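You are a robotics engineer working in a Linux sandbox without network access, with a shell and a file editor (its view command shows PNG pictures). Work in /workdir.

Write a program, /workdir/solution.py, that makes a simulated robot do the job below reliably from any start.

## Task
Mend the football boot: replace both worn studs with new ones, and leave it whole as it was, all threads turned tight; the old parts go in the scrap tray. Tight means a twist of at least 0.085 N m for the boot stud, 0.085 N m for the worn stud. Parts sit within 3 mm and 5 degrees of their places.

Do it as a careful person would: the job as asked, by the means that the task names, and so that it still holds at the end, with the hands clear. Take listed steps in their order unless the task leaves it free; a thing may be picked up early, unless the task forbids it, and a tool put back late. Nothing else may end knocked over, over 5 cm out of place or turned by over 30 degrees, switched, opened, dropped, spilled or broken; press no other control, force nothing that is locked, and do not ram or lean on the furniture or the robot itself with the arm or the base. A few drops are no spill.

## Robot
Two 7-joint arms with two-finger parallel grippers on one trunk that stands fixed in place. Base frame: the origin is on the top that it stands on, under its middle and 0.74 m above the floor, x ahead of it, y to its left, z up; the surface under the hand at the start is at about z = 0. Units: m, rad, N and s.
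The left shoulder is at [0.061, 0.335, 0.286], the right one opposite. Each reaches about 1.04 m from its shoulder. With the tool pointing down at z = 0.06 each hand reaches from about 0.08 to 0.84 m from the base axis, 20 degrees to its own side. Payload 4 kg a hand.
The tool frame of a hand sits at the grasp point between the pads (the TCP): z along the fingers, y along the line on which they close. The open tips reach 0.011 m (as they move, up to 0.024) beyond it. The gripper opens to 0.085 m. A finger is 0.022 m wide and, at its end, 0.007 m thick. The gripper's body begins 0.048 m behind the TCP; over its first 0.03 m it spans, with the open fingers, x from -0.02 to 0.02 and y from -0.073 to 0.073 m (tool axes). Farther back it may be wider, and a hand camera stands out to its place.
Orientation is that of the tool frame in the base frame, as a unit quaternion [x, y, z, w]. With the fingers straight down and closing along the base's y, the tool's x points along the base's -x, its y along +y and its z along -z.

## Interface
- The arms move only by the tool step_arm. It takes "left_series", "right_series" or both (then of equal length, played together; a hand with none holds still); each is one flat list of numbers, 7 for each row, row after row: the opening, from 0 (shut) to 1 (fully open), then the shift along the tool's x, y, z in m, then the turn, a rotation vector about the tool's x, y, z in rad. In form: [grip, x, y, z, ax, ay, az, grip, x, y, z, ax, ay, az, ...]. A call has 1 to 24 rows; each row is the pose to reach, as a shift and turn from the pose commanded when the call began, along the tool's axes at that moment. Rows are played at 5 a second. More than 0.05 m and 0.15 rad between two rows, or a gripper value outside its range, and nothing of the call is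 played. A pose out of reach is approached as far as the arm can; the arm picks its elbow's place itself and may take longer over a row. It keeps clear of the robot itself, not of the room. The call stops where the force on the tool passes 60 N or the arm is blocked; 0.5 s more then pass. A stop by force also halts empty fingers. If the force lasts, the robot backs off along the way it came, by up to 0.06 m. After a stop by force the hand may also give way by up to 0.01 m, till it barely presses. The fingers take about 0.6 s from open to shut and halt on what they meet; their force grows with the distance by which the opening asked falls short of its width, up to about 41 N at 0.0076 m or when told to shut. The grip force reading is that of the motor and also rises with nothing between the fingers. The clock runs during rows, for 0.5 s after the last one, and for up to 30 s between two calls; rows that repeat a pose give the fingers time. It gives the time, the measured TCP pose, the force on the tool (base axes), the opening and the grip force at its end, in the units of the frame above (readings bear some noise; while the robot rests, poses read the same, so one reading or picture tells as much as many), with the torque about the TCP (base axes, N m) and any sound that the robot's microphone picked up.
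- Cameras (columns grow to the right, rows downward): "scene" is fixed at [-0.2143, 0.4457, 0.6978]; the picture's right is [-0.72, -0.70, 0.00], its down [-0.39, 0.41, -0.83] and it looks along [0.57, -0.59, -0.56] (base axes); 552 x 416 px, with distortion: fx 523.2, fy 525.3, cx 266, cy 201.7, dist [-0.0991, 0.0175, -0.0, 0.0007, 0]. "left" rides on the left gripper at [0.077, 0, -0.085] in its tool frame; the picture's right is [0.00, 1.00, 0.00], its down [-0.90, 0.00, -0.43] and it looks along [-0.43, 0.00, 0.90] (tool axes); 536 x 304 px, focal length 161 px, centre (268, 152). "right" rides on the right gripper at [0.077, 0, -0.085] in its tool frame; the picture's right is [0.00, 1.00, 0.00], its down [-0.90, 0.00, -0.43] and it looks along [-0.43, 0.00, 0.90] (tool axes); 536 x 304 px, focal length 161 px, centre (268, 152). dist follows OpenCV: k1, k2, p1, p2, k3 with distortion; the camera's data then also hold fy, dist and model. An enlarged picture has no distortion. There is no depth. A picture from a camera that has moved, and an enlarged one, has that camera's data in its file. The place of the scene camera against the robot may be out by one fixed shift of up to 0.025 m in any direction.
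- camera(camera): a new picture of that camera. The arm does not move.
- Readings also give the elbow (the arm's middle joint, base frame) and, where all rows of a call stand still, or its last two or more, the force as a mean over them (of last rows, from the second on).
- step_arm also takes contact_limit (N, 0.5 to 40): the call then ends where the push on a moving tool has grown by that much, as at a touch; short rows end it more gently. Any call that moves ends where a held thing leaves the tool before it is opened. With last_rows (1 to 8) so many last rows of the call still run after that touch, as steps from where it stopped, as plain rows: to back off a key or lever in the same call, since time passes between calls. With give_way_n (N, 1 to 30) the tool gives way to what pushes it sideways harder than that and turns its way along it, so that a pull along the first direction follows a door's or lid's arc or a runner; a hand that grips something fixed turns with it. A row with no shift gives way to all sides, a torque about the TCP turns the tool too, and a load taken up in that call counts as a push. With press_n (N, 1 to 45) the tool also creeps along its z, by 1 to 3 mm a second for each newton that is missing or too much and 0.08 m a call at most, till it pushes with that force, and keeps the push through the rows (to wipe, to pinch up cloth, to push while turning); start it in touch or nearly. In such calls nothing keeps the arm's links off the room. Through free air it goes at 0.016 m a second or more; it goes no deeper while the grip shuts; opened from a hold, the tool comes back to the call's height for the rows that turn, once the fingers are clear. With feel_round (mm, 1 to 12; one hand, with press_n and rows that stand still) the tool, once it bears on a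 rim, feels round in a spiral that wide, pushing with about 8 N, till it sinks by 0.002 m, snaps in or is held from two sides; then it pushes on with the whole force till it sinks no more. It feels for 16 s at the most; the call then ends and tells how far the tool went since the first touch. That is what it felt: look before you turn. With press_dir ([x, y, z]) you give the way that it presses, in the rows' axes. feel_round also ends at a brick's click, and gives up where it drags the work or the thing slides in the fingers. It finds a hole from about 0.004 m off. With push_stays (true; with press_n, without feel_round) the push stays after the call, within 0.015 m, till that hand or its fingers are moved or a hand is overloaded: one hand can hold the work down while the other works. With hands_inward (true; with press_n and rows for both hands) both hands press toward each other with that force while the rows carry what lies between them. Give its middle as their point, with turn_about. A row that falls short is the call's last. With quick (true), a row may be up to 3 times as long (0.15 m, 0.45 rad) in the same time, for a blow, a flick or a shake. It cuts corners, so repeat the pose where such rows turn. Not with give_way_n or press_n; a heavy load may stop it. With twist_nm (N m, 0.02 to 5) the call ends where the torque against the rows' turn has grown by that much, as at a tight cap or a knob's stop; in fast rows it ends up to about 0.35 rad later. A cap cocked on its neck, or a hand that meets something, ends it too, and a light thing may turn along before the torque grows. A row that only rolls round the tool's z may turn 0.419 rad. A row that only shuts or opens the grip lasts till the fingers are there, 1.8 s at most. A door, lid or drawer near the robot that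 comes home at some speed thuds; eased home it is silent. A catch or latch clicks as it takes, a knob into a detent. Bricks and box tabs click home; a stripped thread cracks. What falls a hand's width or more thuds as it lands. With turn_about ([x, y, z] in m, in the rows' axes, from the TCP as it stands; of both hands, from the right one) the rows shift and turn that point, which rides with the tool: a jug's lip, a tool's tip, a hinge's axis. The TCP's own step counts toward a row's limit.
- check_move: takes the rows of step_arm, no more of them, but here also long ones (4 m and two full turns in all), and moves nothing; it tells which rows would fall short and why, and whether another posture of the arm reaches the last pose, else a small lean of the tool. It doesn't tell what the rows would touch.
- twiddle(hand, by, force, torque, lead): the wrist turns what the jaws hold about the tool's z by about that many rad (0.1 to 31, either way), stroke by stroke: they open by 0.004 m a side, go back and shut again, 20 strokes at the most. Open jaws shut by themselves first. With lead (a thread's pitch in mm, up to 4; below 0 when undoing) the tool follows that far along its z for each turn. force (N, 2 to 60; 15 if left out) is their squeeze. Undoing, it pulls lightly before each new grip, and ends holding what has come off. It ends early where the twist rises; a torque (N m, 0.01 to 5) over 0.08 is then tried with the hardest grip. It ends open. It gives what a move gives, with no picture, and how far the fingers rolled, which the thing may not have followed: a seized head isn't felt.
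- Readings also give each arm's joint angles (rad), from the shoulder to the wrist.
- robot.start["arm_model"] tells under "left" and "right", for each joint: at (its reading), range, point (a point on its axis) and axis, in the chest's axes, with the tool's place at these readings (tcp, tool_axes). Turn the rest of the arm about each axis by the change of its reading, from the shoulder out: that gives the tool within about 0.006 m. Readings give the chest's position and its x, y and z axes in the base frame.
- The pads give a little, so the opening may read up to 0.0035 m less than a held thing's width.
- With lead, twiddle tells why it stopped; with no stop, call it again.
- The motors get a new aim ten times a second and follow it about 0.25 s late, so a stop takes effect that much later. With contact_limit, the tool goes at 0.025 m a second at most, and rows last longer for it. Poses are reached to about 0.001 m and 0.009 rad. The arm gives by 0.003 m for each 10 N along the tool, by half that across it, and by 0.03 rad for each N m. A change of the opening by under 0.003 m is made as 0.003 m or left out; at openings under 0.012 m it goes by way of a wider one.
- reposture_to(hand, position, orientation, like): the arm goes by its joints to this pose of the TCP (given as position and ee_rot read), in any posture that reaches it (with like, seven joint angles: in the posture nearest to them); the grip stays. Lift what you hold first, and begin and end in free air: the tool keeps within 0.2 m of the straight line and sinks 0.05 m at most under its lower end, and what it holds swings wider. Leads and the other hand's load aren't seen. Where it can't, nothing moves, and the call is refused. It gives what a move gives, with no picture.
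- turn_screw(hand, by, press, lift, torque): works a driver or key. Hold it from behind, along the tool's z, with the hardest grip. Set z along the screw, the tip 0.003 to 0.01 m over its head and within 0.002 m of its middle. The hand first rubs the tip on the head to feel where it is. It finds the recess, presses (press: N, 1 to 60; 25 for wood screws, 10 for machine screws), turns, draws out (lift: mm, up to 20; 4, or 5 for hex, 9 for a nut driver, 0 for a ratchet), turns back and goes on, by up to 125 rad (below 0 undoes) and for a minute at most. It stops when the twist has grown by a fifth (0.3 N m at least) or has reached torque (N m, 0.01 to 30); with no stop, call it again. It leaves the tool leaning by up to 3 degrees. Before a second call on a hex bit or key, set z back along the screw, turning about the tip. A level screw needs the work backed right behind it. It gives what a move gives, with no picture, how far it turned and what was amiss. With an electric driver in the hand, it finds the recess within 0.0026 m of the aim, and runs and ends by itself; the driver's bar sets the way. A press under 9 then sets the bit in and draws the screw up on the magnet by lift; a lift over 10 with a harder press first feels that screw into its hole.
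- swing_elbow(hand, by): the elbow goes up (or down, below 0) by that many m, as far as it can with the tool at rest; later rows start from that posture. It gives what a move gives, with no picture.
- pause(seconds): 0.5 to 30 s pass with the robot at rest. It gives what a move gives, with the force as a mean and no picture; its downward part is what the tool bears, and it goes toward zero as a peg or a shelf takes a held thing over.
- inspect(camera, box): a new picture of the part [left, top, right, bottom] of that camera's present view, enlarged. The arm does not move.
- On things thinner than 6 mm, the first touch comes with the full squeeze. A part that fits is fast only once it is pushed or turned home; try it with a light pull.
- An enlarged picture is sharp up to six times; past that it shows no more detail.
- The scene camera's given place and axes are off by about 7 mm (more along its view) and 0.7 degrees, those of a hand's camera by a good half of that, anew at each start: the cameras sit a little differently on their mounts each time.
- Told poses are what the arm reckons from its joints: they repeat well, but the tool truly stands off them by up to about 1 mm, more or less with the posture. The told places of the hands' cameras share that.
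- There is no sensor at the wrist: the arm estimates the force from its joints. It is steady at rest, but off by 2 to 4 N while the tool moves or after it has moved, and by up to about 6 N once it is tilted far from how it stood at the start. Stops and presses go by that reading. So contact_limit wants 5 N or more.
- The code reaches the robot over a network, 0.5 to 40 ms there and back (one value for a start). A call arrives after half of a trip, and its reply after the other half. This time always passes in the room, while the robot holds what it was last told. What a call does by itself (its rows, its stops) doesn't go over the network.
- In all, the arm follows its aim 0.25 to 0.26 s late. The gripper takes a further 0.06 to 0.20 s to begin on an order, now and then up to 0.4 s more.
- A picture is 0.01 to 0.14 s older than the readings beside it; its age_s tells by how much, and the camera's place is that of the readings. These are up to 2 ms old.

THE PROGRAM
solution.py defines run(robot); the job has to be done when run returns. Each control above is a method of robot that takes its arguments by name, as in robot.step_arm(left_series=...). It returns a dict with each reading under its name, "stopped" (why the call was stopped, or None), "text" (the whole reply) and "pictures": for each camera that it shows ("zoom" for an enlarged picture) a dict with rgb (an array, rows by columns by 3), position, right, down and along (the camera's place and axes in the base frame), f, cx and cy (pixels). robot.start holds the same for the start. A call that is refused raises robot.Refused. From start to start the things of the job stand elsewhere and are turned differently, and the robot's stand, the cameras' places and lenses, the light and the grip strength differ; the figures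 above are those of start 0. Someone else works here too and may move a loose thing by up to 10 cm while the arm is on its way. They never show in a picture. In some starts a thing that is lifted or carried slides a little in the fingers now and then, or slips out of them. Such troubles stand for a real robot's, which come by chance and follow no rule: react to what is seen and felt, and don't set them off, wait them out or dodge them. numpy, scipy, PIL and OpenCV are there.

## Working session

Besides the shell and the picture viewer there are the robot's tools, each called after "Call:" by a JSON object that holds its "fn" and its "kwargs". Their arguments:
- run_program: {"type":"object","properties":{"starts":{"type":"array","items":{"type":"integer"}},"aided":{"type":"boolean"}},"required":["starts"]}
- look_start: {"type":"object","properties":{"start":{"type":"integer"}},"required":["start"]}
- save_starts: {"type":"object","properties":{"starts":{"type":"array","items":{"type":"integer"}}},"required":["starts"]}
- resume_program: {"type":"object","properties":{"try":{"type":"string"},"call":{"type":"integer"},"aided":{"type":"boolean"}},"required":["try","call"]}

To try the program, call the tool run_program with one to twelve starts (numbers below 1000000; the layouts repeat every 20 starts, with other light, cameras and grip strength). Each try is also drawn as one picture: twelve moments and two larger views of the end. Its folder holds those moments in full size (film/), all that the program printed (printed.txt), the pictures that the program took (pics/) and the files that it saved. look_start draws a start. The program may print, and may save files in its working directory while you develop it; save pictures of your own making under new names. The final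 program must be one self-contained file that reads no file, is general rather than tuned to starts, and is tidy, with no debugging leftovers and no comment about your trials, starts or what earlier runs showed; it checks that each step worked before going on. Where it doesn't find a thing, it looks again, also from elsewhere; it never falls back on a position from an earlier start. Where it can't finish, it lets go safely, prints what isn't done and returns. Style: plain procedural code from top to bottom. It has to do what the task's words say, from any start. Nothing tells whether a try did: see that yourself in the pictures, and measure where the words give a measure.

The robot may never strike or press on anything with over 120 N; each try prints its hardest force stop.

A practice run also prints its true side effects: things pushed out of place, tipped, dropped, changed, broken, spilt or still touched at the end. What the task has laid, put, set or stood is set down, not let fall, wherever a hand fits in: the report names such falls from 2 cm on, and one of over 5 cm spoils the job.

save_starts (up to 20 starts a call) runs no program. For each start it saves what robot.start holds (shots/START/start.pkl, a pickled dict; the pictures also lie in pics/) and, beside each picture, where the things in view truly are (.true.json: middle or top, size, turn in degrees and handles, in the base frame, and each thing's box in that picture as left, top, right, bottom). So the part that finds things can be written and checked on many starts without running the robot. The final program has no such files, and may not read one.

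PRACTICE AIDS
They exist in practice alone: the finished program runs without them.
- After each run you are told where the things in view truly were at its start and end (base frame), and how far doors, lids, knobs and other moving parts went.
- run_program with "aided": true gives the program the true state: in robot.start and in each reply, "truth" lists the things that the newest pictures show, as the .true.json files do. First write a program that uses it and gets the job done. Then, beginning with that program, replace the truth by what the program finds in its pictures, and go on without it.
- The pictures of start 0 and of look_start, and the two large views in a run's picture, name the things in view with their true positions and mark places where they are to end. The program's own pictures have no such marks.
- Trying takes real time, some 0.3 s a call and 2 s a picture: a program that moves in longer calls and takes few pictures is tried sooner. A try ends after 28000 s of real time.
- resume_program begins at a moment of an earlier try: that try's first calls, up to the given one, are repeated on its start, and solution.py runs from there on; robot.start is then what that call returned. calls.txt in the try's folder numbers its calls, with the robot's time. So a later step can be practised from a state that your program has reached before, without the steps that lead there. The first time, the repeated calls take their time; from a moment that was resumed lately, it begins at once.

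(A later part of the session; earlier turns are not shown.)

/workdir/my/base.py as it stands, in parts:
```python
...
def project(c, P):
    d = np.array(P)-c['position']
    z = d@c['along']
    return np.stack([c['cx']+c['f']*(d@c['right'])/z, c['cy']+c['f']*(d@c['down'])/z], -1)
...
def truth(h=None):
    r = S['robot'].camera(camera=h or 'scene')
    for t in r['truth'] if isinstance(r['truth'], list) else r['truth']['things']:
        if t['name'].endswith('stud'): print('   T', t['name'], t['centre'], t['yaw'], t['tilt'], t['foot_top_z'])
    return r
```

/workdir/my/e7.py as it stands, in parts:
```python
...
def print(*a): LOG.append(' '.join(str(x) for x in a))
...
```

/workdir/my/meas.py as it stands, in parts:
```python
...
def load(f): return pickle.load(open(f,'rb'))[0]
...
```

View /workdir/my/m.png

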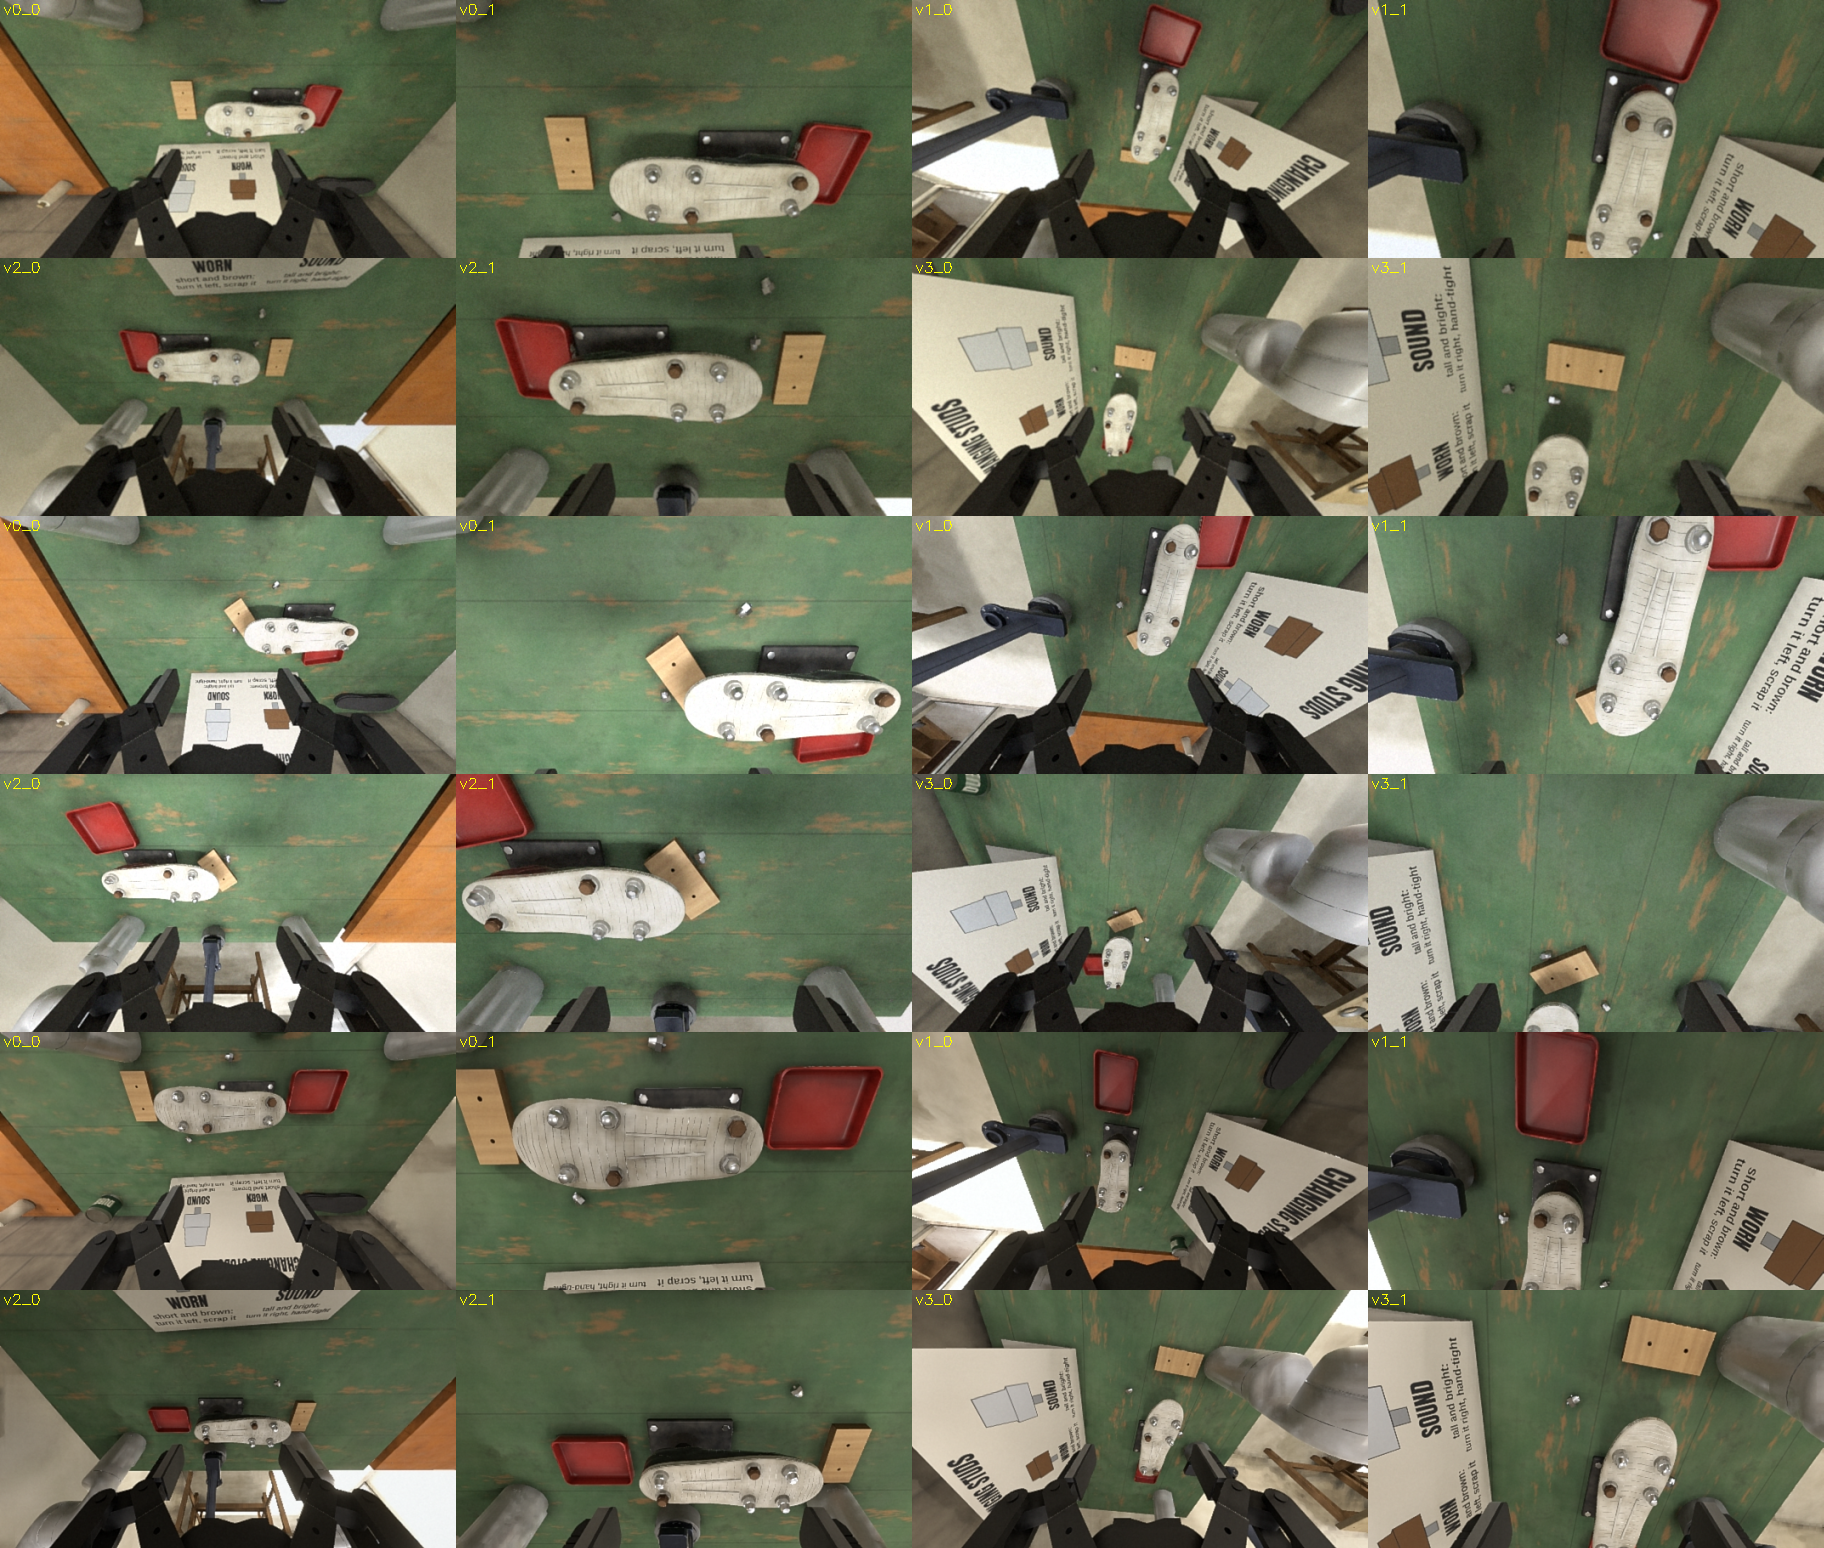

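```bash
cd /workdir; cat > my/dev.py <<'E'
import pickle,glob,numpy as np,cv2
np.set_printoptions(precision=3, suppress=True, linewidth=170)
TRUTH=pickle.load(open('/workdir/my/truth.pk','rb'))
STARTS=[20]+list(range(41,60))
def raw(s,n): return pickle.load(open(f'/workdir/d2/{s}/{n}.pkl','rb'))[0]
def tile(ims,cols,out='/workdir/my/m.png'):
    ims=[np.dstack([i]*3) if i.ndim==2 else i for i in ims]
    H=max(i.shape[0] for i in ims);W=max(i.shape[1] for i in ims);o=[]
    for i in ims:
        c=np.zeros((H+2,W+2,3),np.uint8);c[:i.shape[0],:i.shape[1]]=i;o.append(c)
    while len(o)%cols:o.append(o[0]*0)
    cv2.imwrite(out,np.vstack([np.hstack(o[i:i+cols]) for i in range(0,len(o),cols)]))
E
cat > my/t3.py <<'E'
exec(open('my/dev.py').read()); exec(open('my/base.py').read())
sift=cv2.SIFT_create(contrastThreshold=0.01)
p=raw(20,'v0_1'); print({k:v for k,v in p.items() if k!='rgb'}); p=raw(20,'v0_0'); print({k:v for k,v in p.items() if k!='rgb'})
# pixel convention: warp zoom to the full picture, find the shift
for s in STARTS[:4]:
    a,b=raw(s,'v0_0'),raw(s,'v0_1')
    k=b['f']/a['f']
    M=np.array([[1/k,0,(0.5-b['cx'])/k+a['cx']-0.5],[0,1/k,(0.5-b['cy'])/k+a['cy']-0.5]])
    A=cv2.warpAffine(a['rgb'][...,1].astype(np.float32),M,(536,304),flags=cv2.INTER_CUBIC|cv2.WARP_INVERSE_MAP)
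    B=cv2.GaussianBlur(b['rgb'][...,1].astype(np.float32),(0,0),1.2)
    W=np.eye(2,3,dtype=np.float32); cc,W=cv2.findTransformECC(A,B,W,cv2.MOTION_AFFINE); print(s,k,cc,W@[268,152,1]-[268,152],W[:,:2].ravel())
for s in STARTS:
    T=TRUTH[s%20]; out=[]
    for n in ['v0_1','v2_1']:
        p=raw(s,n); L=np.log(cv2.GaussianBlur(p['rgb'].astype(np.float32),(0,0),1)+4); F=np.dstack([L[...,0]-L[...,1],L[...,2]-L[...,1],L[...,1]])
        g=(F[...,0]<-0.05)&(F[...,1]<-0.1); ref=np.median(F[g],0)
        def at(P):
            u,v=project(p,P).astype(int); return (np.median(F[v-1:v+2,u-1:u+2].reshape(-1,3),0)-ref).round(2) if 2<u<533 and 2<v<301 else None
        out+=[ref.round(2)] if n=='v0_1' else [ref.round(2),'sole',at([*T['boot'][:2],.118]),'worn',at([*T['worn'][1],.134]),'tray',at([*T['tray'][:2],0.004]),'wood',at([*T['holder'][:2],.022])]
    print(s,*out)
E
python my/t3.py
```

```text
{'position': array([ 0.1459, -0.0784,  0.4187]), 'right': array([-0.0021,  1.    , -0.0027]), 'down': array([0.8606, 0.0031, 0.5094]), 'along': array([ 0.5094, -0.0013, -0.8606]), 'f': 305.8, 'cx': 231.9, 'cy': 245.1, 'age_s': 0.047}
{'position': array([ 0.1459, -0.0784,  0.4187]), 'right': array([-0.0021,  1.    , -0.0028]), 'down': array([0.8605, 0.0031, 0.5095]), 'along': array([ 0.5095, -0.0013, -0.8605]), 'f': 161.0, 'cx': 268.0, 'cy': 152.0, 'age_s': 0.027}
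20 1.8993788819875776 0.989716608593808 [-0.0475  0.3518] [ 0.9996  0.0013 -0.0011  0.9978]
41 1.8993788819875776 0.9936388462934106 [-0.1065 -0.0495] [0.9994 0.     0.0005 1.0017]
42 1.8993788819875776 0.9865471760893363 [-0.0577  0.0176] [1.0003 0.0004 0.0002 1.0004]
43 1.8993788819875776 0.9922307363603754 [-0.0638 -0.0296] [ 1.0003  0.0009 -0.0003  1.0015]
20 [-0.17 -0.36  4.55] [-0.18 -0.37  4.54] sole [0.22 0.23 0.76] worn [ 0.45 -0.02 -0.13] tray [ 1.2   0.19 -0.51] wood [ 0.4  -0.05  0.4 ]
41 [-0.15 -0.33  4.74] [-0.16 -0.33  4.57] sole [0.2  0.21 0.59] worn [ 0.39  0.01 -0.36] tray [ 1.27  0.12 -0.81] wood [ 0.37 -0.06  0.36]
42 [-0.21 -0.28  4.7 ] [-0.22 -0.28  4.74] sole [0.23 0.22 0.66] worn [ 0.47 -0.   -0.18] tray [ 1.2   0.19 -0.55] wood [ 0.4  -0.04  0.4 ]
43 [-0.11 -0.39  4.56] [-0.13 -0.39  4.6 ] sole [0.23 0.23 0.61] worn [ 0.45  0.01 -0.26] tray [ 1.24  0.16 -0.56] wood [ 0.39 -0.03  0.44]
44 [-0.16 -0.35  4.77] [-0.16 -0.35  4.65] sole [0.22 0.22 0.63] worn [ 0.48 -0.09 -0.68] tray [ 1.24  0.18 -0.62] wood [ 0.38 -0.04  0.4 ]
45 [-0.13 -0.41  4.51] [-0.13 -0.41  4.5 ] sole [0.22 0.24 0.7 ] worn [ 0.47  0.   -0.22] tray [ 0.86  0.25 -0.32] wood [ 0.4  -0.04  0.39]
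46 [-0.2  -0.27  4.97] [-0.2  -0.27  4.74] sole [0.22 0.22 0.67] worn [ 0.46 -0.   -0.06] tray [ 1.15  0.15 -0.54] wood [ 0.4  -0.03  0.08]
47 [-0.16 -0.33  4.51] [-0.16 -0.32  4.57] sole [0.22 0.23 0.7 ] worn [ 0.46  0.01 -0.23] tray [ 1.14  0.21 -0.52] wood [ 0.4  -0.04  0.41]
48 [-0.18 -0.31  4.73] [-0.19 -0.31  4.94] sole [0.19 0.24 0.61] worn [ 0.46  0.   -0.17] tray [ 1.25  0.15 -0.69] wood [ 0.38 -0.01  0.37]
49 [-0.13 -0.39  4.83] [-0.14 -0.38  4.77] sole [0.18 0.26 0.62] worn [ 0.4   0.03 -0.65] tray [ 1.31  0.14 -0.72] wood [ 0.36 -0.01  0.37]
50 [-0.14 -0.35  4.56] [-0.15 -0.35  4.58] sole [0.22 0.22 0.7 ] worn [ 0.46 -0.   -0.07] tray [ 1.25  0.15 -0.54] wood [ 0.38 -0.06  0.44]
51 [-0.14 -0.36  4.65] [-0.16 -0.37  4.7 ] sole [0.21 0.23 0.64] worn [ 0.38  0.09 -0.04] tray [ 1.23  0.15 -0.59] wood [ 0.32  0.07 -0.09]
52 [-0.22 -0.28  4.88] [-0.23 -0.29  4.78] sole [0.22 0.23 0.69] worn [ 0.47 -0.01 -0.36] tray [ 1.2   0.16 -0.59] wood [0.39 0.   0.47]
53 [-0.15 -0.3   4.76] [-0.16 -0.31  4.66] sole [0.21 0.21 0.75] worn [ 0.47  0.   -0.11] tray [ 1.19  0.2  -0.49] wood [ 0.39 -0.03  0.41]
54 [-0.17 -0.3   4.67] [-0.18 -0.3   4.61] sole [0.22 0.2  0.66] worn [ 0.47 -0.01 -0.18] tray [ 1.27  0.14 -0.7 ] wood [ 0.38 -0.02  0.37]
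55 [-0.23 -0.27  4.53] [-0.24 -0.26  4.57] sole [0.23 0.2  0.67] worn [ 0.47 -0.01 -0.21] tray [0.22 0.23 0.62] wood [ 0.4  -0.02  0.45]
56 [-0.19 -0.34  4.66] [-0.2  -0.35  4.74] sole [0.22 0.23 0.66] worn [ 0.48  0.   -0.27] tray [ 1.13  0.2  -0.45] wood [ 0.4  -0.03  0.36]
57 [-0.17 -0.31  4.46] [-0.18 -0.3   4.48] sole [0.22 0.2  0.63] worn [ 0.47 -0.01 -0.3 ] tray [0.22 0.18 0.34] wood [ 0.39 -0.03  0.41]
58 [-0.19 -0.31  4.8 ] [-0.21 -0.32  4.76] sole [0.22 0.22 0.67] worn [ 0.46  0.02 -0.18] tray [ 1.15  0.22 -0.43] wood [ 0.39 -0.01  0.42]
59 [-0.13 -0.39  4.8 ] [-0.14 -0.38  4.9 ] sole [0.2  0.26 0.59] worn [0.34 0.13 0.07] tray [ 1.13  0.2  -0.51] wood [ 0.38 -0.    0.38]
```

```bash
cd /workdir; cat > my/p1.py <<'E'
import itertools
import cv2
import numpy as np
from scipy.optimize import least_squares
from scipy.spatial.transform import Rotation

known = {}

def camera_pose(view):
    told = np.column_stack([view["right"], view["down"], view["along"]])
    mount = known["mount"]
    return view["position"] + told @ mount[:3], told @ Rotation.from_rotvec(mount[3:]).as_matrix()

def project(view, points):
    place, axes = camera_pose(view)
    seen = (np.asarray(points) - place) @ axes
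    return view["f"] * seen[..., :2] / np.maximum(seen[..., 2:], 1e-3) + [view["cx"] - 0.5, view["cy"] - 0.5]

def on_level(view, pixels, height):
    place, axes = camera_pose(view)
    rays = (np.asarray(pixels) - [view["cx"] - 0.5, view["cy"] - 0.5]) / view["f"] @ axes[:, :2].T + axes[:, 2]
    return place + rays * (height - place[2]) / rays[..., 2:]

def sample(view, image, points):
    pixels = project(view, points).astype(np.float32)
    return cv2.remap(image, pixels, None, cv2.INTER_LINEAR, borderValue=(np.nan,) * 4)

def level_grid(low, high, step, height):
    x, y = np.meshgrid(np.arange(low[0], high[0], step), np.arange(low[1], high[1], step), indexing="ij")
    return np.dstack([x, y, np.full_like(x, height)])

def tints(view):
    r, g, b = np.log(cv2.GaussianBlur(view["rgb"].astype(np.float32), (0, 0), 0.7) + 4).transpose(2, 0, 1)
    tint = np.dstack([r - g, b - g, g])
    green = (r - g < -0.06) & (b - g < -0.15)
    table = np.median(tint[green], 0) if green.any() else np.zeros(3, np.float32)
    table[:2] = known.setdefault("green", table[:2].copy())
    return tint - table

def calibrate(views):
    known["mount"] = np.zeros(6)
    grid = level_grid((0, -0.45), (0.55, 0.4), 0.001, 0)
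    sift = cv2.SIFT_create(contrastThreshold=0.02)
    marks = []
    for view in views:
        red, blue, light = np.nan_to_num(sample(view, view["tint"], grid), nan=9).transpose(2, 0, 1)
        table = cv2.erode(np.uint8((abs(blue) < 0.13) & (red < 0.6) & (light < 0.33)), np.ones((15, 15)))
        keys, looks = sift.detectAndCompute(np.uint8(np.clip(60 + 400 * cv2.GaussianBlur(red, (0, 0), 1.5), 0, 255)), table)
        spots = np.array([[key.pt[1] / 1000, key.pt[0] / 1000, 0] for key in keys]).reshape(-1, 3) + grid[0, 0]
        marks.append((view, spots, looks))
    pairs = []
    for (view_a, spots_a, looks_a), (view_b, spots_b, looks_b) in itertools.combinations(marks, 2):
        if len(spots_a) and len(spots_b) and np.linalg.norm(view_a["position"] - view_b["position"]) > 0.05:
            a, b = np.array([(m.queryIdx, m.trainIdx) for m in cv2.BFMatcher(crossCheck=True).match(looks_a, looks_b)]).T
            near = np.linalg.norm(spots_a[a] - spots_b[b], axis=1) < 0.035
            pairs.append((view_a, project(view_a, spots_a[a[near]]), view_b, project(view_b, spots_b[b[near]])))
    def misfit(mount):
        known["mount"] = mount
        gaps = [(on_level(va, pa, 0) - on_level(vb, pb, 0))[:, :2].ravel() for va, pa, vb, pb in pairs]
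        return np.concatenate(gaps + [mount * [0.1, 0.1, 0.1, 0.06, 0.06, 0.06]])
    mount = np.zeros(6)
    for loss in ("soft_l1", "cauchy"):
        fit = least_squares(misfit, mount, loss=loss, f_scale=0.001, x_scale=0.01)
        mount = fit.x
    known["mount"] = mount
    return fit.fun
E
cat > my/t4.py <<'E'
exec(open('my/dev.py').read()); exec(open('my/p1.py').read())
import time
M={}
for s in STARTS:
    known.clear(); T=TRUTH[s%20]
    views=[raw(s,f'v{i}_{k}') for i in range(4) for k in range(2)]
    for v in views: v['tint']=tints(v)
    t=time.time(); f=calibrate(views); M[s]=known['mount']
    err=[]
    for w in T['worn']:
        es=[]
        for v in views[1::2]:
            g=level_grid(np.array(w)-0.025,np.array(w)+0.025,0.0005,0.129); a=sample(v,v['tint'],g)
            m=(a[...,0]>0.33)&(a[...,0]<0.7)&(a[...,1]<0.12)&(np.linalg.norm(g[...,:2]-w,axis=2)<0.016)
            if m.sum()>600 and not np.isnan(a[20:80,20:80]).any(): es.append((g[m].mean(0)[:2]-w)*1000)
        err.append(np.round(np.mean(es,0),1) if es else None)
    print(s,'n',len(f)//2,'inl',(abs(f)<0.0015).sum()//2,'med %.2f'%(np.median(abs(f))*1000),known['mount'][:3]*1000,np.degrees(known['mount'][3:]),*err,'%.1fs'%(time.time()-t))
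pickle.dump(M,open('my/mounts.pk','wb'))
E
python my/t4.py
```

```text
20 n 818 inl 550 med 0.84 [  1.221   1.32  -12.217] [-0.409 -0.291 -0.017] [1.8 3.4] [2.5 2. ] 1.1s
41 n 577 inl 452 med 0.49 [-1.096 -2.847 -3.591] [ 0.336 -0.649 -0.376] [1.5 0.6] [1.8 0.6] 1.0s
42 n 948 inl 765 med 0.60 [ 3.145 -0.654 -2.998] [-0.234 -0.232  0.406] [ 0.2 -0.1] [ 0.2 -1.1] 1.3s
43 n 979 inl 796 med 0.41 [2.598 0.373 2.397] [-0.031  0.039  0.375] [-0.   1.9] [0.5 1.8] 1.2s
44 n 622 inl 475 med 0.53 [-2.658 -4.082  1.837] [ 0.294 -0.005 -0.124] [ 0.6 -0.8] [ 0.3 -0.7] 1.2s
45 n 912 inl 688 med 0.67 [ 0.575 -1.179  2.95 ] [-0.333 -0.227 -0.182] [ 0.3 -1.5] [-0.6 -1.3] 1.5s
46 n 1383 inl 1010 med 0.64 [ 0.191 -0.286  1.386] [-0.228 -0.013  0.165] [2.6 0.5] [2.5 0.6] 1.4s
47 n 992 inl 756 med 0.54 [-3.138 -1.902 -0.762] [-0.216 -0.102  0.1  ] [-1.1  0.3] [-0.9  0.3] 1.4s
48 n 651 inl 511 med 0.46 [ 1.94  -0.076  1.206] [-0.36   0.098  0.398] [-0.9 -0.7] [-0.7 -1. ] 1.0s
49 n 1092 inl 868 med 0.46 [ 3.784 -6.944  0.224] [0.118 0.23  0.011] [-1.   1.8] [-0.3  1.2] 1.5s
50 n 1039 inl 681 med 0.88 [3.397 1.403 5.497] [0.031 0.289 0.139] [ 0.5 -4.2] [-0.9 -2.9] 1.4s
51 n 1267 inl 1049 med 0.46 [-1.053  2.335  7.417] [-0.027  0.424 -0.458] [0.8 0.5] [1.3 1.3] 1.2s
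52 n 1035 inl 840 med 0.42 [ 0.301 -4.047  0.984] [ 0.122 -0.335 -0.069] [-0.2  0.4] [ 0.2 -0.1] 1.5s
53 n 939 inl 677 med 0.67 [0.168 1.874 7.253] [ 0.175 -0.293  0.065] [-1.2 -1. ] [-1.1 -0.7] 1.3s
54 n 1232 inl 979 med 0.48 [-0.758  3.877 -0.49 ] [0.104 0.199 0.129] [ 0.4 -0.3] [ 0.3 -0.7] 1.3s
55 n 1153 inl 865 med 0.67 [ 3.26  -1.284  1.291] [ 0.24  -0.055 -0.621] [0.3 1.6] [0.2 1.4] 1.5s
56 n 1062 inl 856 med 0.52 [-4.539 -0.821 -2.424] [-0.362  0.37   0.172] [-1.   2.1] [0.5 1.5] 1.3s
57 n 649 inl 426 med 0.80 [-0.83  -1.2    3.567] [ 0.099 -0.072  0.11 ] [-1.   0.2] [-1.5  0.5] 1.2s
58 n 777 inl 580 med 0.65 [-0.512 -0.973  6.155] [-0.149  0.597 -0.553] [-2.1  1.9] [-1.2  1.5] 1.2s
59 n 869 inl 663 med 0.55 [-3.455  1.893  1.777] [-0.231 -0.03   0.213] [0.6 0.9] [1.1 0.8] 1.4s
```

```bash
cd /workdir; cat > my/t5.py <<'E'
exec(open('my/dev.py').read()); exec(open('my/p1.py').read())
ims=[]
for s in STARTS[:6]:
    a=np.max([raw(s,f'v{i}_0')['rgb'] for i in range(4)],0)
    a=(255*(a/255.)**0.6).astype(np.uint8)
    ims.append(cv2.resize(a[165:245,160:376,::-1],None,fx=4,fy=4,interpolation=cv2.INTER_CUBIC))
tile(ims,2)
E
python my/t5.py
```

```text
(no output)
```

View /workdir/my/m.png

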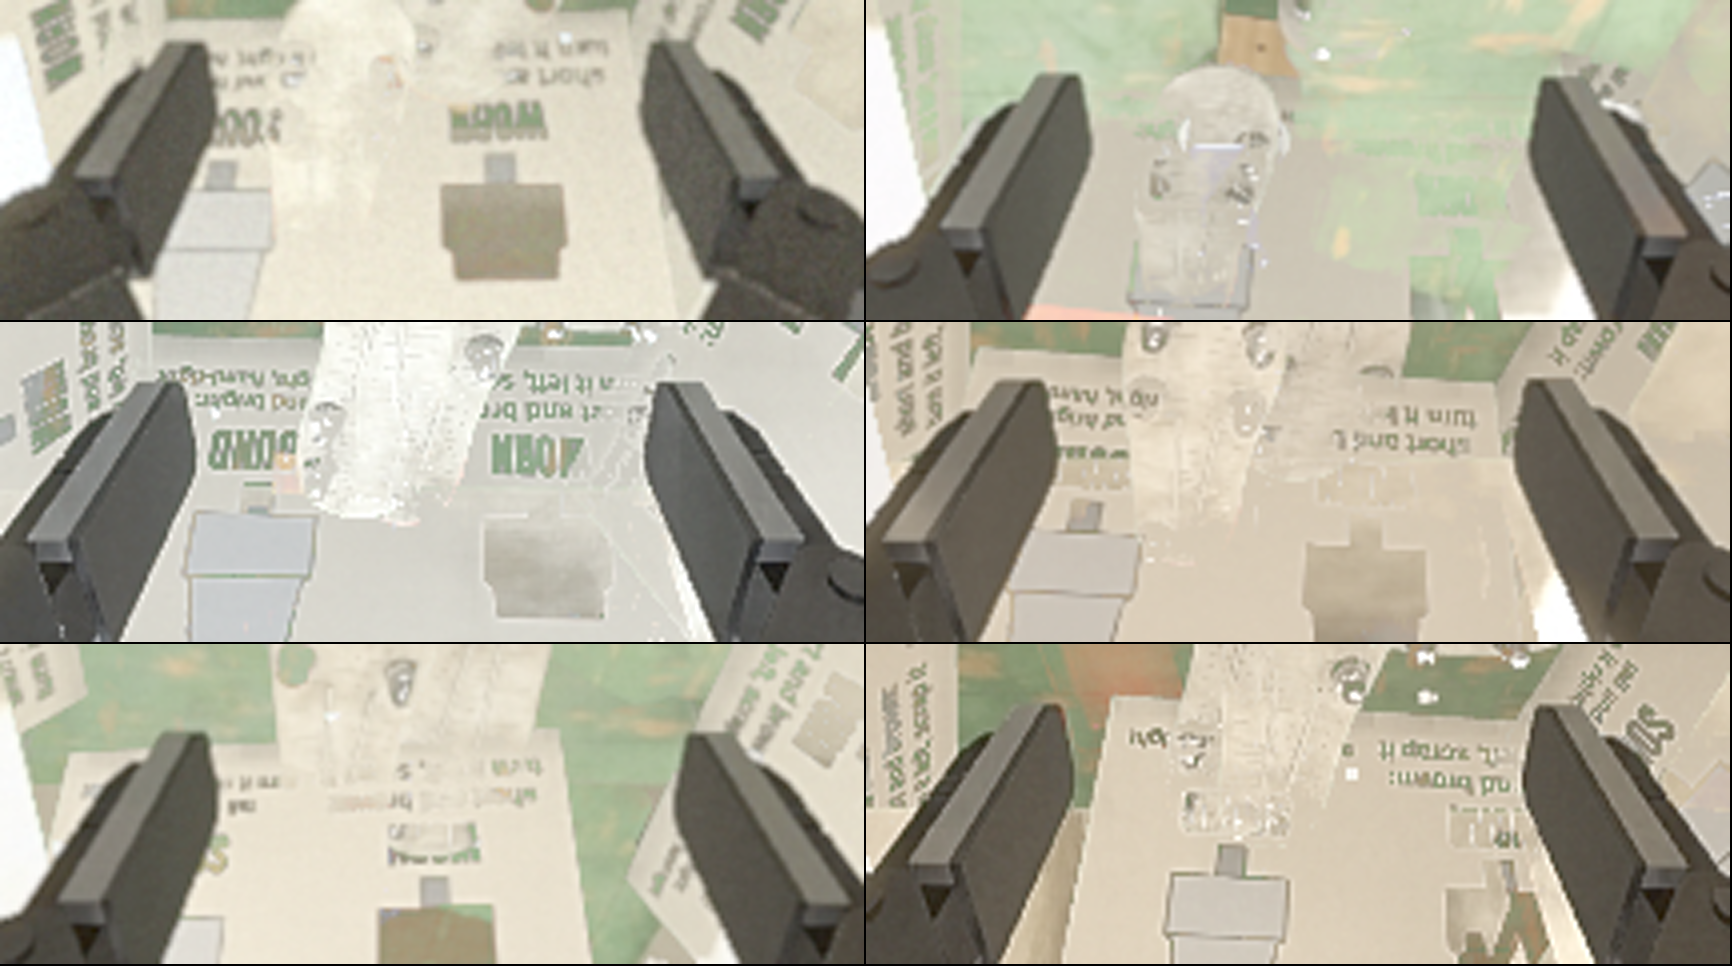

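```bash
cd /workdir; cat > my/p2.py <<'E'
NEW_STUD = ((-0.009, -0.004, 0.0023, 0.0023, 12), (-0.004, 0.004, 0.0092, 0.0092, 6), (0.004, 0.013, 0.0075, 0.005, 18))
WORN_STUD = (NEW_STUD[0], NEW_STUD[1], (0.004, 0.008, 0.0075, 0.0065, 18))

def edge_field(view, blur):
    tint = cv2.GaussianBlur(view["tint"] * np.float32([1.5, 2.5, 1]), (0, 0), blur)
    gv, gu = np.gradient(tint * blur, axis=(0, 1))
    return np.dstack([(gu * gu - gv * gv).sum(2), (2 * gu * gv).sum(2)]) / ((gu * gu + gv * gv).sum(2, keepdims=True) + P['c'] ** 2)

def outline(shape, eye):
    """Points and directions of the edges of a stud that show from the direction eye, in the stud's axes."""
    lines = []
    for low, high, r_low, r_high, sides in shape:
        angle = np.arange(sides) * 2 * np.pi / sides
        ring = np.column_stack([np.cos(angle), np.sin(angle), np.zeros(sides)])
        foot, top = ring * r_low + [0, 0, low], ring * r_high + [0, 0, high]
        faces = np.cross(np.roll(foot, -1, 0) - foot, top - foot) @ eye > 0
        along = faces | np.roll(faces, 1) if sides == 6 else faces ^ np.roll(faces, 1)
        lines += zip(foot[along], top[along])
        for corners, end_shows in ((foot, eye[2] < 0), (top, eye[2] > 0)):
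            if sides == 6 or abs(corners[0, 2]) > 0.005:
                lines += zip(corners[faces | end_shows], np.roll(corners, -1, 0)[faces | end_shows])
    points, directions = [], []
    for a, b in lines:
        count = max(1, round(np.linalg.norm(b - a) / 0.0013))
        points += [a + (b - a) * (i + 0.5) / count for i in range(count)]
        directions += [b - a] * count
    points, directions = np.array(points), np.array(directions)
    rays = points[:, None] + np.arange(0.001, 0.02, 0.001)[:, None] * eye
    hidden = np.zeros(len(points), bool)
    for low, high, r_low, r_high, sides in shape:
        radius = np.interp(rays[..., 2], [low, high], [r_low, r_high], 0, 0) * np.cos(np.pi / sides)
        hidden |= (np.hypot(rays[..., 0], rays[..., 1]) < radius - 0.0002).any(1)
    return points[~hidden], directions[~hidden]

def edge_score(view, field, shape, centres, axes):
    eye = (camera_pose(view)[0] - centres.mean(0)) @ axes
    points, directions = outline(shape, eye / np.linalg.norm(eye))
    points, directions = points @ axes.T, directions @ axes.T
    du, dv = (project(view, centres.mean(0) + points + 0.1 * directions) - project(view, centres.mean(0) + points)).T
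    wanted = np.column_stack([dv * dv - du * du, -2 * du * dv]) / (du * du + dv * dv + 1e-9)[:, None]
    return (np.nan_to_num(sample(view, field, centres[:, None] + points)) * wanted).sum(2).mean(1)

def lying(heading, lean=0):
    return Rotation.from_euler("ZY", [heading, -np.pi / 2 - lean]).as_matrix()

def fit_stud(views, shape, near, poses, reach=0.008):
    scale = [view["f"] / np.linalg.norm(view["position"] - near) for view in views]
    for step, spread in ((0.001, reach), (0.0003, 0.0016)):
        fields = [edge_field(view, max(0.8, P['b'] * step * s)) for view, s in zip(views, scale)]
        centres = level_grid(near[:2] - spread, near[:2] + spread, step, near[2]).reshape(-1, 3)
        scores = np.array([sum(edge_score(view, field, shape, centres, axes) for view, field in zip(views, fields)) for axes in poses])
        i, j = np.unravel_index(scores.argmax(), scores.shape)
        near, axes = centres[j], poses[i]
        poses = [Rotation.from_euler("z", turn, degrees=True).as_matrix() @ axes for turn in range(-8, 9, 2)]
    return scores.max() / len(views), near, axes
P=dict(c=0.02,b=0.5)
E
cat > my/t6.py <<'E'
exec(open('my/dev.py').read()); exec(open('my/p1.py').read()); exec(open('my/p2.py').read())
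import time,os
M=pickle.load(open('my/mounts.pk','rb')); ims=[]; R=[]
for s in STARTS[:8]:
    known.clear(); T=TRUTH[s%20]; tints(raw(s,'v0_0')); known['mount']=M[s]
    for f in sorted(glob.glob(f'd2/{s}/s?_?.pkl')):
        v=raw(s,f[-8:-4]); v['tint']=tints(v)
        t=min(T['loose'],key=lambda t:np.linalg.norm(project(v,[*t[:2],.008])-[268,152]))
        c=np.array([t[0]+0.002*np.cos(t[2]),t[1]+0.002*np.sin(t[2]),0.008]); t0=time.time()
        sc,p,A=fit_stud([v],NEW_STUD,c,[lying(h) for h in np.radians(np.arange(0,360,12))])
        dh=(np.degrees(np.arctan2(-A[1,2],-A[0,2])-t[2])+180)%360-180
        eye=(camera_pose(v)[0]-p)@A; pts,_=outline(NEW_STUD,eye/np.linalg.norm(eye)); uv=project(v,p+pts@A.T); u0,v0=project(v,c)
        k=0.0011*np.linalg.norm(v['position']-c)/v['f']*4000; k=1/(k/ 1.1*1.0)*4.4
        im=cv2.warpAffine(v['rgb'][...,::-1].copy(),np.array([[k,0,80-k*u0],[0,k,80-k*v0]]),(160,160),flags=cv2.INTER_CUBIC)
        for a in (uv-[u0,v0])*k+80: cv2.circle(im,(int(round(a[0])),int(round(a[1]))),0,(0,0,255),1)
        cv2.putText(im,'%s %.2f %d'%(f[3:-4],sc,dh),(2,10),0,.38,(0,255,255),1); cv2.putText(im,'%.1f %.1f'%tuple((p-c)[:2]*1000),(2,155),0,.38,(0,255,255),1); ims.append(im)
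print(time.time()-t0)
tile(ims,11)
E
python my/t6.py
```

```text
0.142042875289917
```

View /workdir/my/m.png

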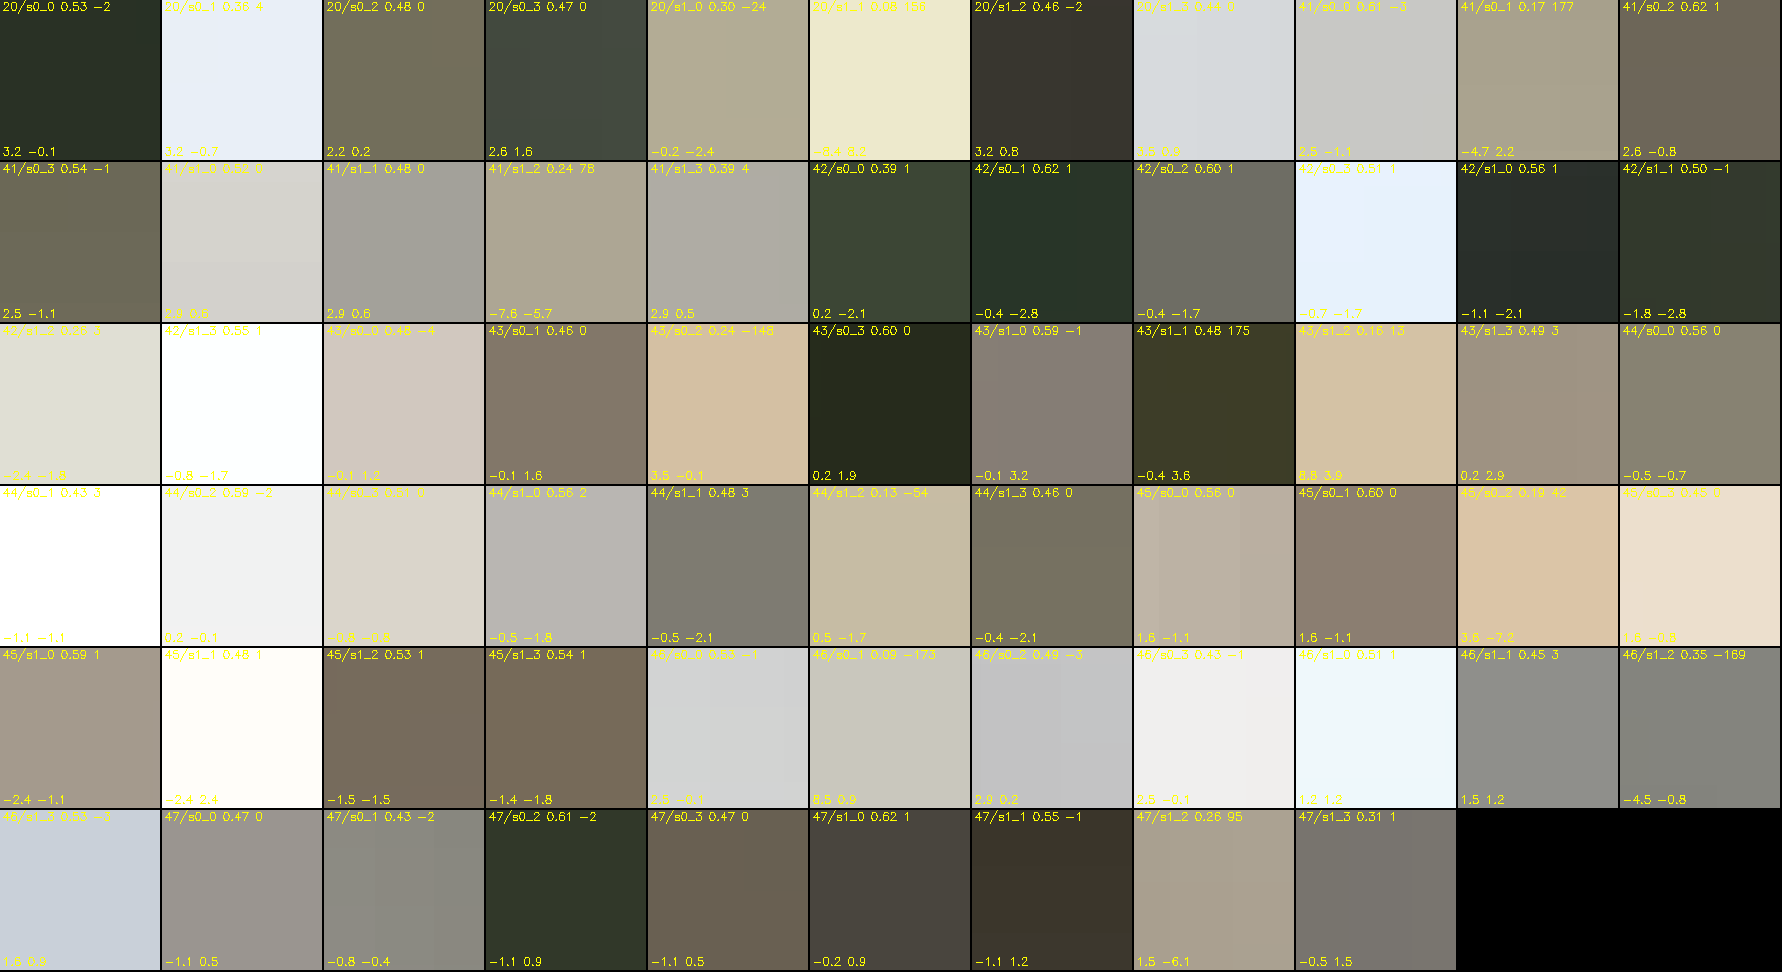

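```bash
cd /workdir; cat > my/p3.py <<'E'
PAD = np.array([[0.011, 0.0495, 0.011], [0.011, 0.0426, 0.011], [-0.011, 0.0426, 0.011], [-0.011, 0.0426, -0.020]])
def calib2(views, tcp, axes, pad=PAD):
    view = views[-1]
    light = cv2.GaussianBlur(np.log(np.max([v["rgb"] for v in views], 0).mean(2, dtype=np.float32) + 4), (0, 0), 0.6)
    light = np.minimum(light, np.log(95))
    t = np.linspace(0.1, 0.9, 10)[:, None, None]
    rim = pad[:-1] * (1 - t) + pad[1:] * t
    out = np.broadcast_to([[0.0003, 0, 0.0007], [0, -0.0007, 0], [0, -0.0007, 0]], rim.shape)
    both = lambda p: tcp + np.concatenate([p, p * [1, -1, 1]]) @ axes.T
    def misfit(mount):
        known["mount"] = np.array([*mount[:3], 0, 0, mount[3] * 10])
        return np.mean(sample(view, light, both(rim - out)) - sample(view, light, both(rim + out)))
    steps = np.arange(-0.009, 0.0091, 0.001)
    first = min(itertools.product(steps, steps, steps[::3], [0]), key=misfit)
    from scipy.optimize import minimize
    r=minimize(misfit, first, method="Nelder-Mead", options=dict(initial_simplex=first + 0.001 * np.eye(5, 4), xatol=2e-5))
    misfit(r.x)
    return r.fun, both(rim)
E
cat > my/t7.py <<'E'
exec(open('my/dev.py').read()); exec(open('my/p1.py').read()); exec(open('my/p2.py').read()); exec(open('my/p3.py').read())
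import time
M=pickle.load(open('my/mounts.pk','rb')); M2={}; ims=[]
for s in STARTS:
    known.clear(); views=[raw(s,f'v{i}_0') for i in range(4)]; r=pickle.load(open(f'd2/{s}/v3_0.pkl','rb'))[1]
    t=time.time(); sc,rim=calib2(views,np.array(r['right_position']),Rotation.from_quat(r['right_ee_rot']).as_matrix()); M2[s]=known['mount']
    eq=M[s][:3]+np.cross(M[s][3:],[0,0.02,0.115])
    print(s,'%.2f'%sc,M2[s][:3]*1000,'%.2f'%np.degrees(M2[s][5]),'| sift eq',eq*1000,'%.2f'%np.degrees(M[s][5]),'diff',(M2[s][:3]-eq)*1000,'%.1fs'%(time.time()-t))
    if len(ims)<4:
        a=np.max([v['rgb'] for v in views],0);a=(255*(a/255.)**0.6).astype(np.uint8); im=cv2.resize(a[165:245,160:376,::-1],None,fx=4,fy=4,interpolation=cv2.INTER_CUBIC)
        for u,v in ((project(views[-1],rim).reshape(-1,2)+.5-[160,165])*4-.5): cv2.circle(im,(int(round(u)),int(round(v))),1,(0,0,255),-1)
        ims.append(im)
tile(ims,2); pickle.dump(M2,open('my/mounts2.pk','wb'))
E
python my/t7.py
```

```text
20 -0.34 [ 1.015  1.753 -5.414] 0.02 | sift eq [  0.644   2.14  -12.36 ] -0.02 diff [ 0.371 -0.386  6.946] 0.2s
41 -0.37 [-1.533 -2.331 -0.509] -0.32 | sift eq [-2.268 -3.522 -3.474] -0.38 diff [0.735 1.191 2.965] 0.2s
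42 -0.30 [3.217 0.621 1.781] 0.05 | sift eq [ 2.538 -0.184 -3.08 ] 0.41 diff [0.679 0.805 4.861] 0.2s
43 -0.37 [2.005 0.446 3.26 ] 0.46 | sift eq [2.545 0.436 2.386] 0.37 diff [-0.54   0.01   0.875] 0.2s
44 -0.42 [-3.314 -3.331  4.126] -0.00 | sift eq [-2.625 -4.673  1.94 ] -0.12 diff [-0.689  1.342  2.187] 0.2s
45 -0.45 [-0.419  1.171  1.533] -0.33 | sift eq [ 0.183 -0.512  2.834] -0.18 diff [-0.602  1.683 -1.301] 0.2s
46 -0.32 [1.598 0.677 3.335] 0.50 | sift eq [0.108 0.171 1.307] 0.16 diff [1.49  0.506 2.028] 0.2s
47 -0.29 [-4.158 -0.924  0.574] 0.24 | sift eq [-3.378 -1.469 -0.837] 0.10 diff [-0.78   0.545  1.412] 0.2s
48 -0.33 [1.473 1.163 4.548] 0.44 | sift eq [1.998 0.646 1.081] 0.40 diff [-0.525  0.518  3.467] 0.2s
49 -0.32 [ 3.554 -6.447  4.44 ] 0.09 | sift eq [ 4.241 -7.18   0.265] 0.01 diff [-0.688  0.733  4.174] 0.2s
50 -0.38 [3.132 2.346 4.745] 0.80 | sift eq [3.928 1.341 5.508] 0.14 diff [-0.796  1.005 -0.764] 0.3s
51 -0.34 [1.839 0.456 6.81 ] -0.58 | sift eq [-0.043  2.389  7.407] -0.46 diff [ 1.882 -1.933 -0.597] 0.2s
52 -0.16 [-0.875 -2.934  5.115] 0.19 | sift eq [-0.347 -4.292  1.026] -0.07 diff [-0.528  1.358  4.089] 0.2s
53 -0.39 [-1.054  3.131  9.273] 0.15 | sift eq [-0.443  1.523  7.314] 0.07 diff [-0.611  1.607  1.959] 0.2s
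54 -0.37 [-0.926  5.275  2.734] 0.37 | sift eq [-0.403  3.668 -0.453] 0.13 diff [-0.523  1.607  3.187] 0.2s
55 -0.49 [ 2.742 -2.6    2.552] -0.75 | sift eq [ 3.367 -1.767  1.375] -0.62 diff [-0.624 -0.833  1.177] 0.2s
56 -0.26 [-3.33 -0.39  1.03] 0.48 | sift eq [-3.856 -0.094 -2.551] 0.17 diff [ 0.526 -0.296  3.581] 0.2s
57 -0.33 [-2.713 -3.119  3.593] -1.13 | sift eq [-1.014 -1.398  3.602] 0.11 diff [-1.699 -1.721 -0.009] 0.2s
58 -0.34 [-0.414 -0.405  9.321] -0.40 | sift eq [ 0.879 -0.674  6.103] -0.55 diff [-1.293  0.269  3.219] 0.2s
59 -0.34 [-2.833  3.105  4.81 ] 0.24 | sift eq [-3.59   2.357  1.697] 0.21 diff [0.757 0.748 3.113] 0.2s
```

View /workdir/my/m.png

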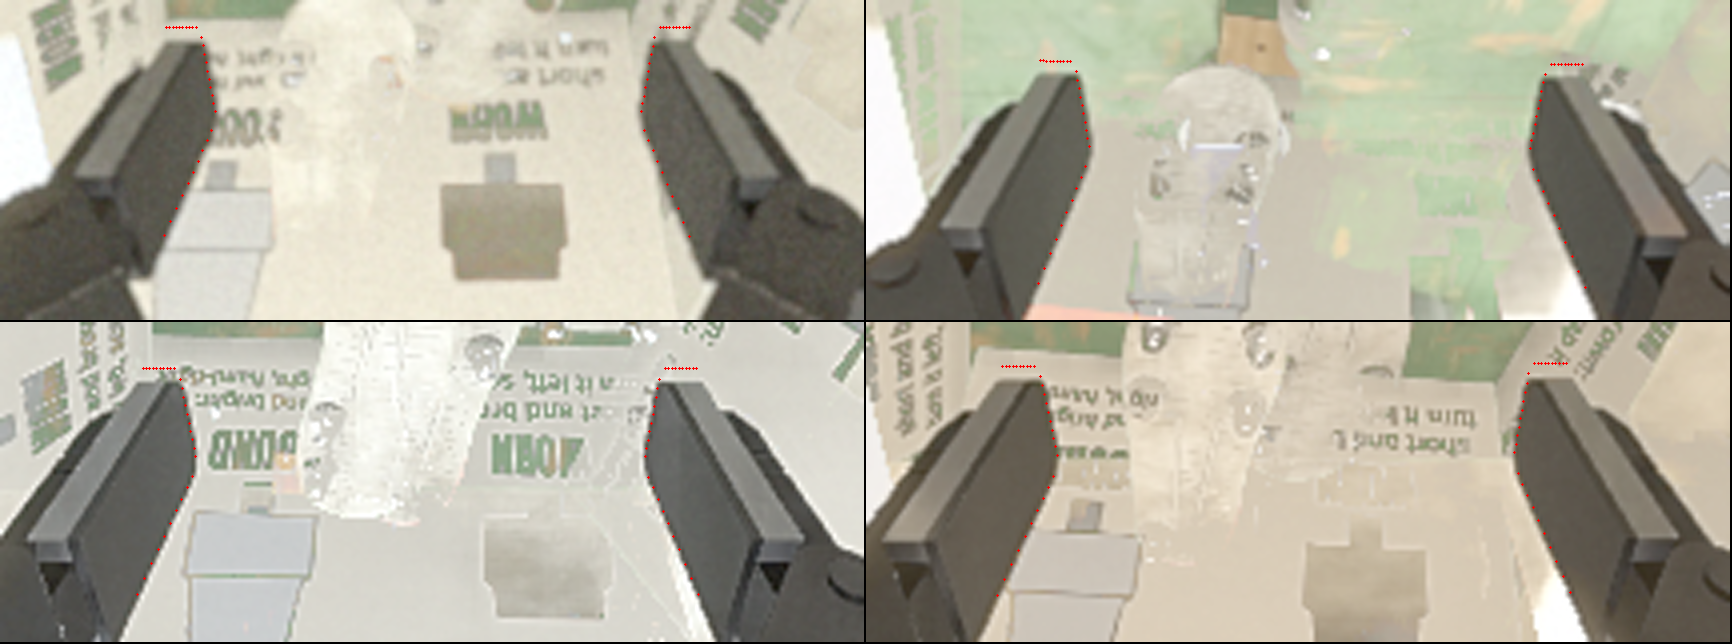

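```bash
cd /workdir; cat > my/t8.py <<'E'
exec(open('my/dev.py').read()); exec(open('my/p1.py').read())
M=pickle.load(open('my/mounts2.pk','rb')); acc={1:[],-1:[]}
for s in STARTS:
    views=[raw(s,f'v{i}_0') for i in range(4)]; r=pickle.load(open(f'd2/{s}/v3_0.pkl','rb'))[1]
    tcp,A=np.array(r['right_position']),Rotation.from_quat(r['right_ee_rot']).as_matrix(); known['mount']=M[s]
    a=np.max([v['rgb'] for v in views],0).mean(2).astype(np.float32)
    z,x=np.meshgrid(np.arange(-0.035,0.02,0.0001),np.arange(0.02,-0.02,-0.0001))
    for sg in (1,-1): acc[sg].append(sample(views[-1],np.log(np.minimum(a,110)+4),tcp+np.dstack([x,x*0+sg*0.0426,z])@A.T))
ims=[]
for sg in (1,-1):
    m=np.mean(acc[sg],0); im=np.dstack([np.uint8(np.clip((m-3)/1.8,0,1)*255)]*3)
    for k in range(0,550,50): cv2.line(im,(k,0),(k,400),(0,200,255),1); cv2.putText(im,str(k//10-35),(k+2,10),0,.4,(0,0,255),1)
    for k in range(0,400,50): cv2.line(im,(0,k),(550,k),(0,200,255),1); cv2.putText(im,str(20-k//10),(2,k-2),0,.4,(0,0,255),1)
    ims.append(im)
tile(ims,2)
print(np.mean(list(M.values()),0),np.std(list(M.values()),0))
M=pickle.load(open('my/mounts.pk','rb'));print(np.mean(list(M.values()),0)*1000,np.std(list(M.values()),0)*1000)
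E
python my/t8.py
```

```text
[-0.    -0.     0.003  0.     0.     0.   ] [0.002 0.003 0.003 0.    0.    0.008]
[ 0.127 -0.661  1.073 -0.925 -0.051 -0.101] [2.365 2.473 4.303 4.001 5.072 5.123]
```

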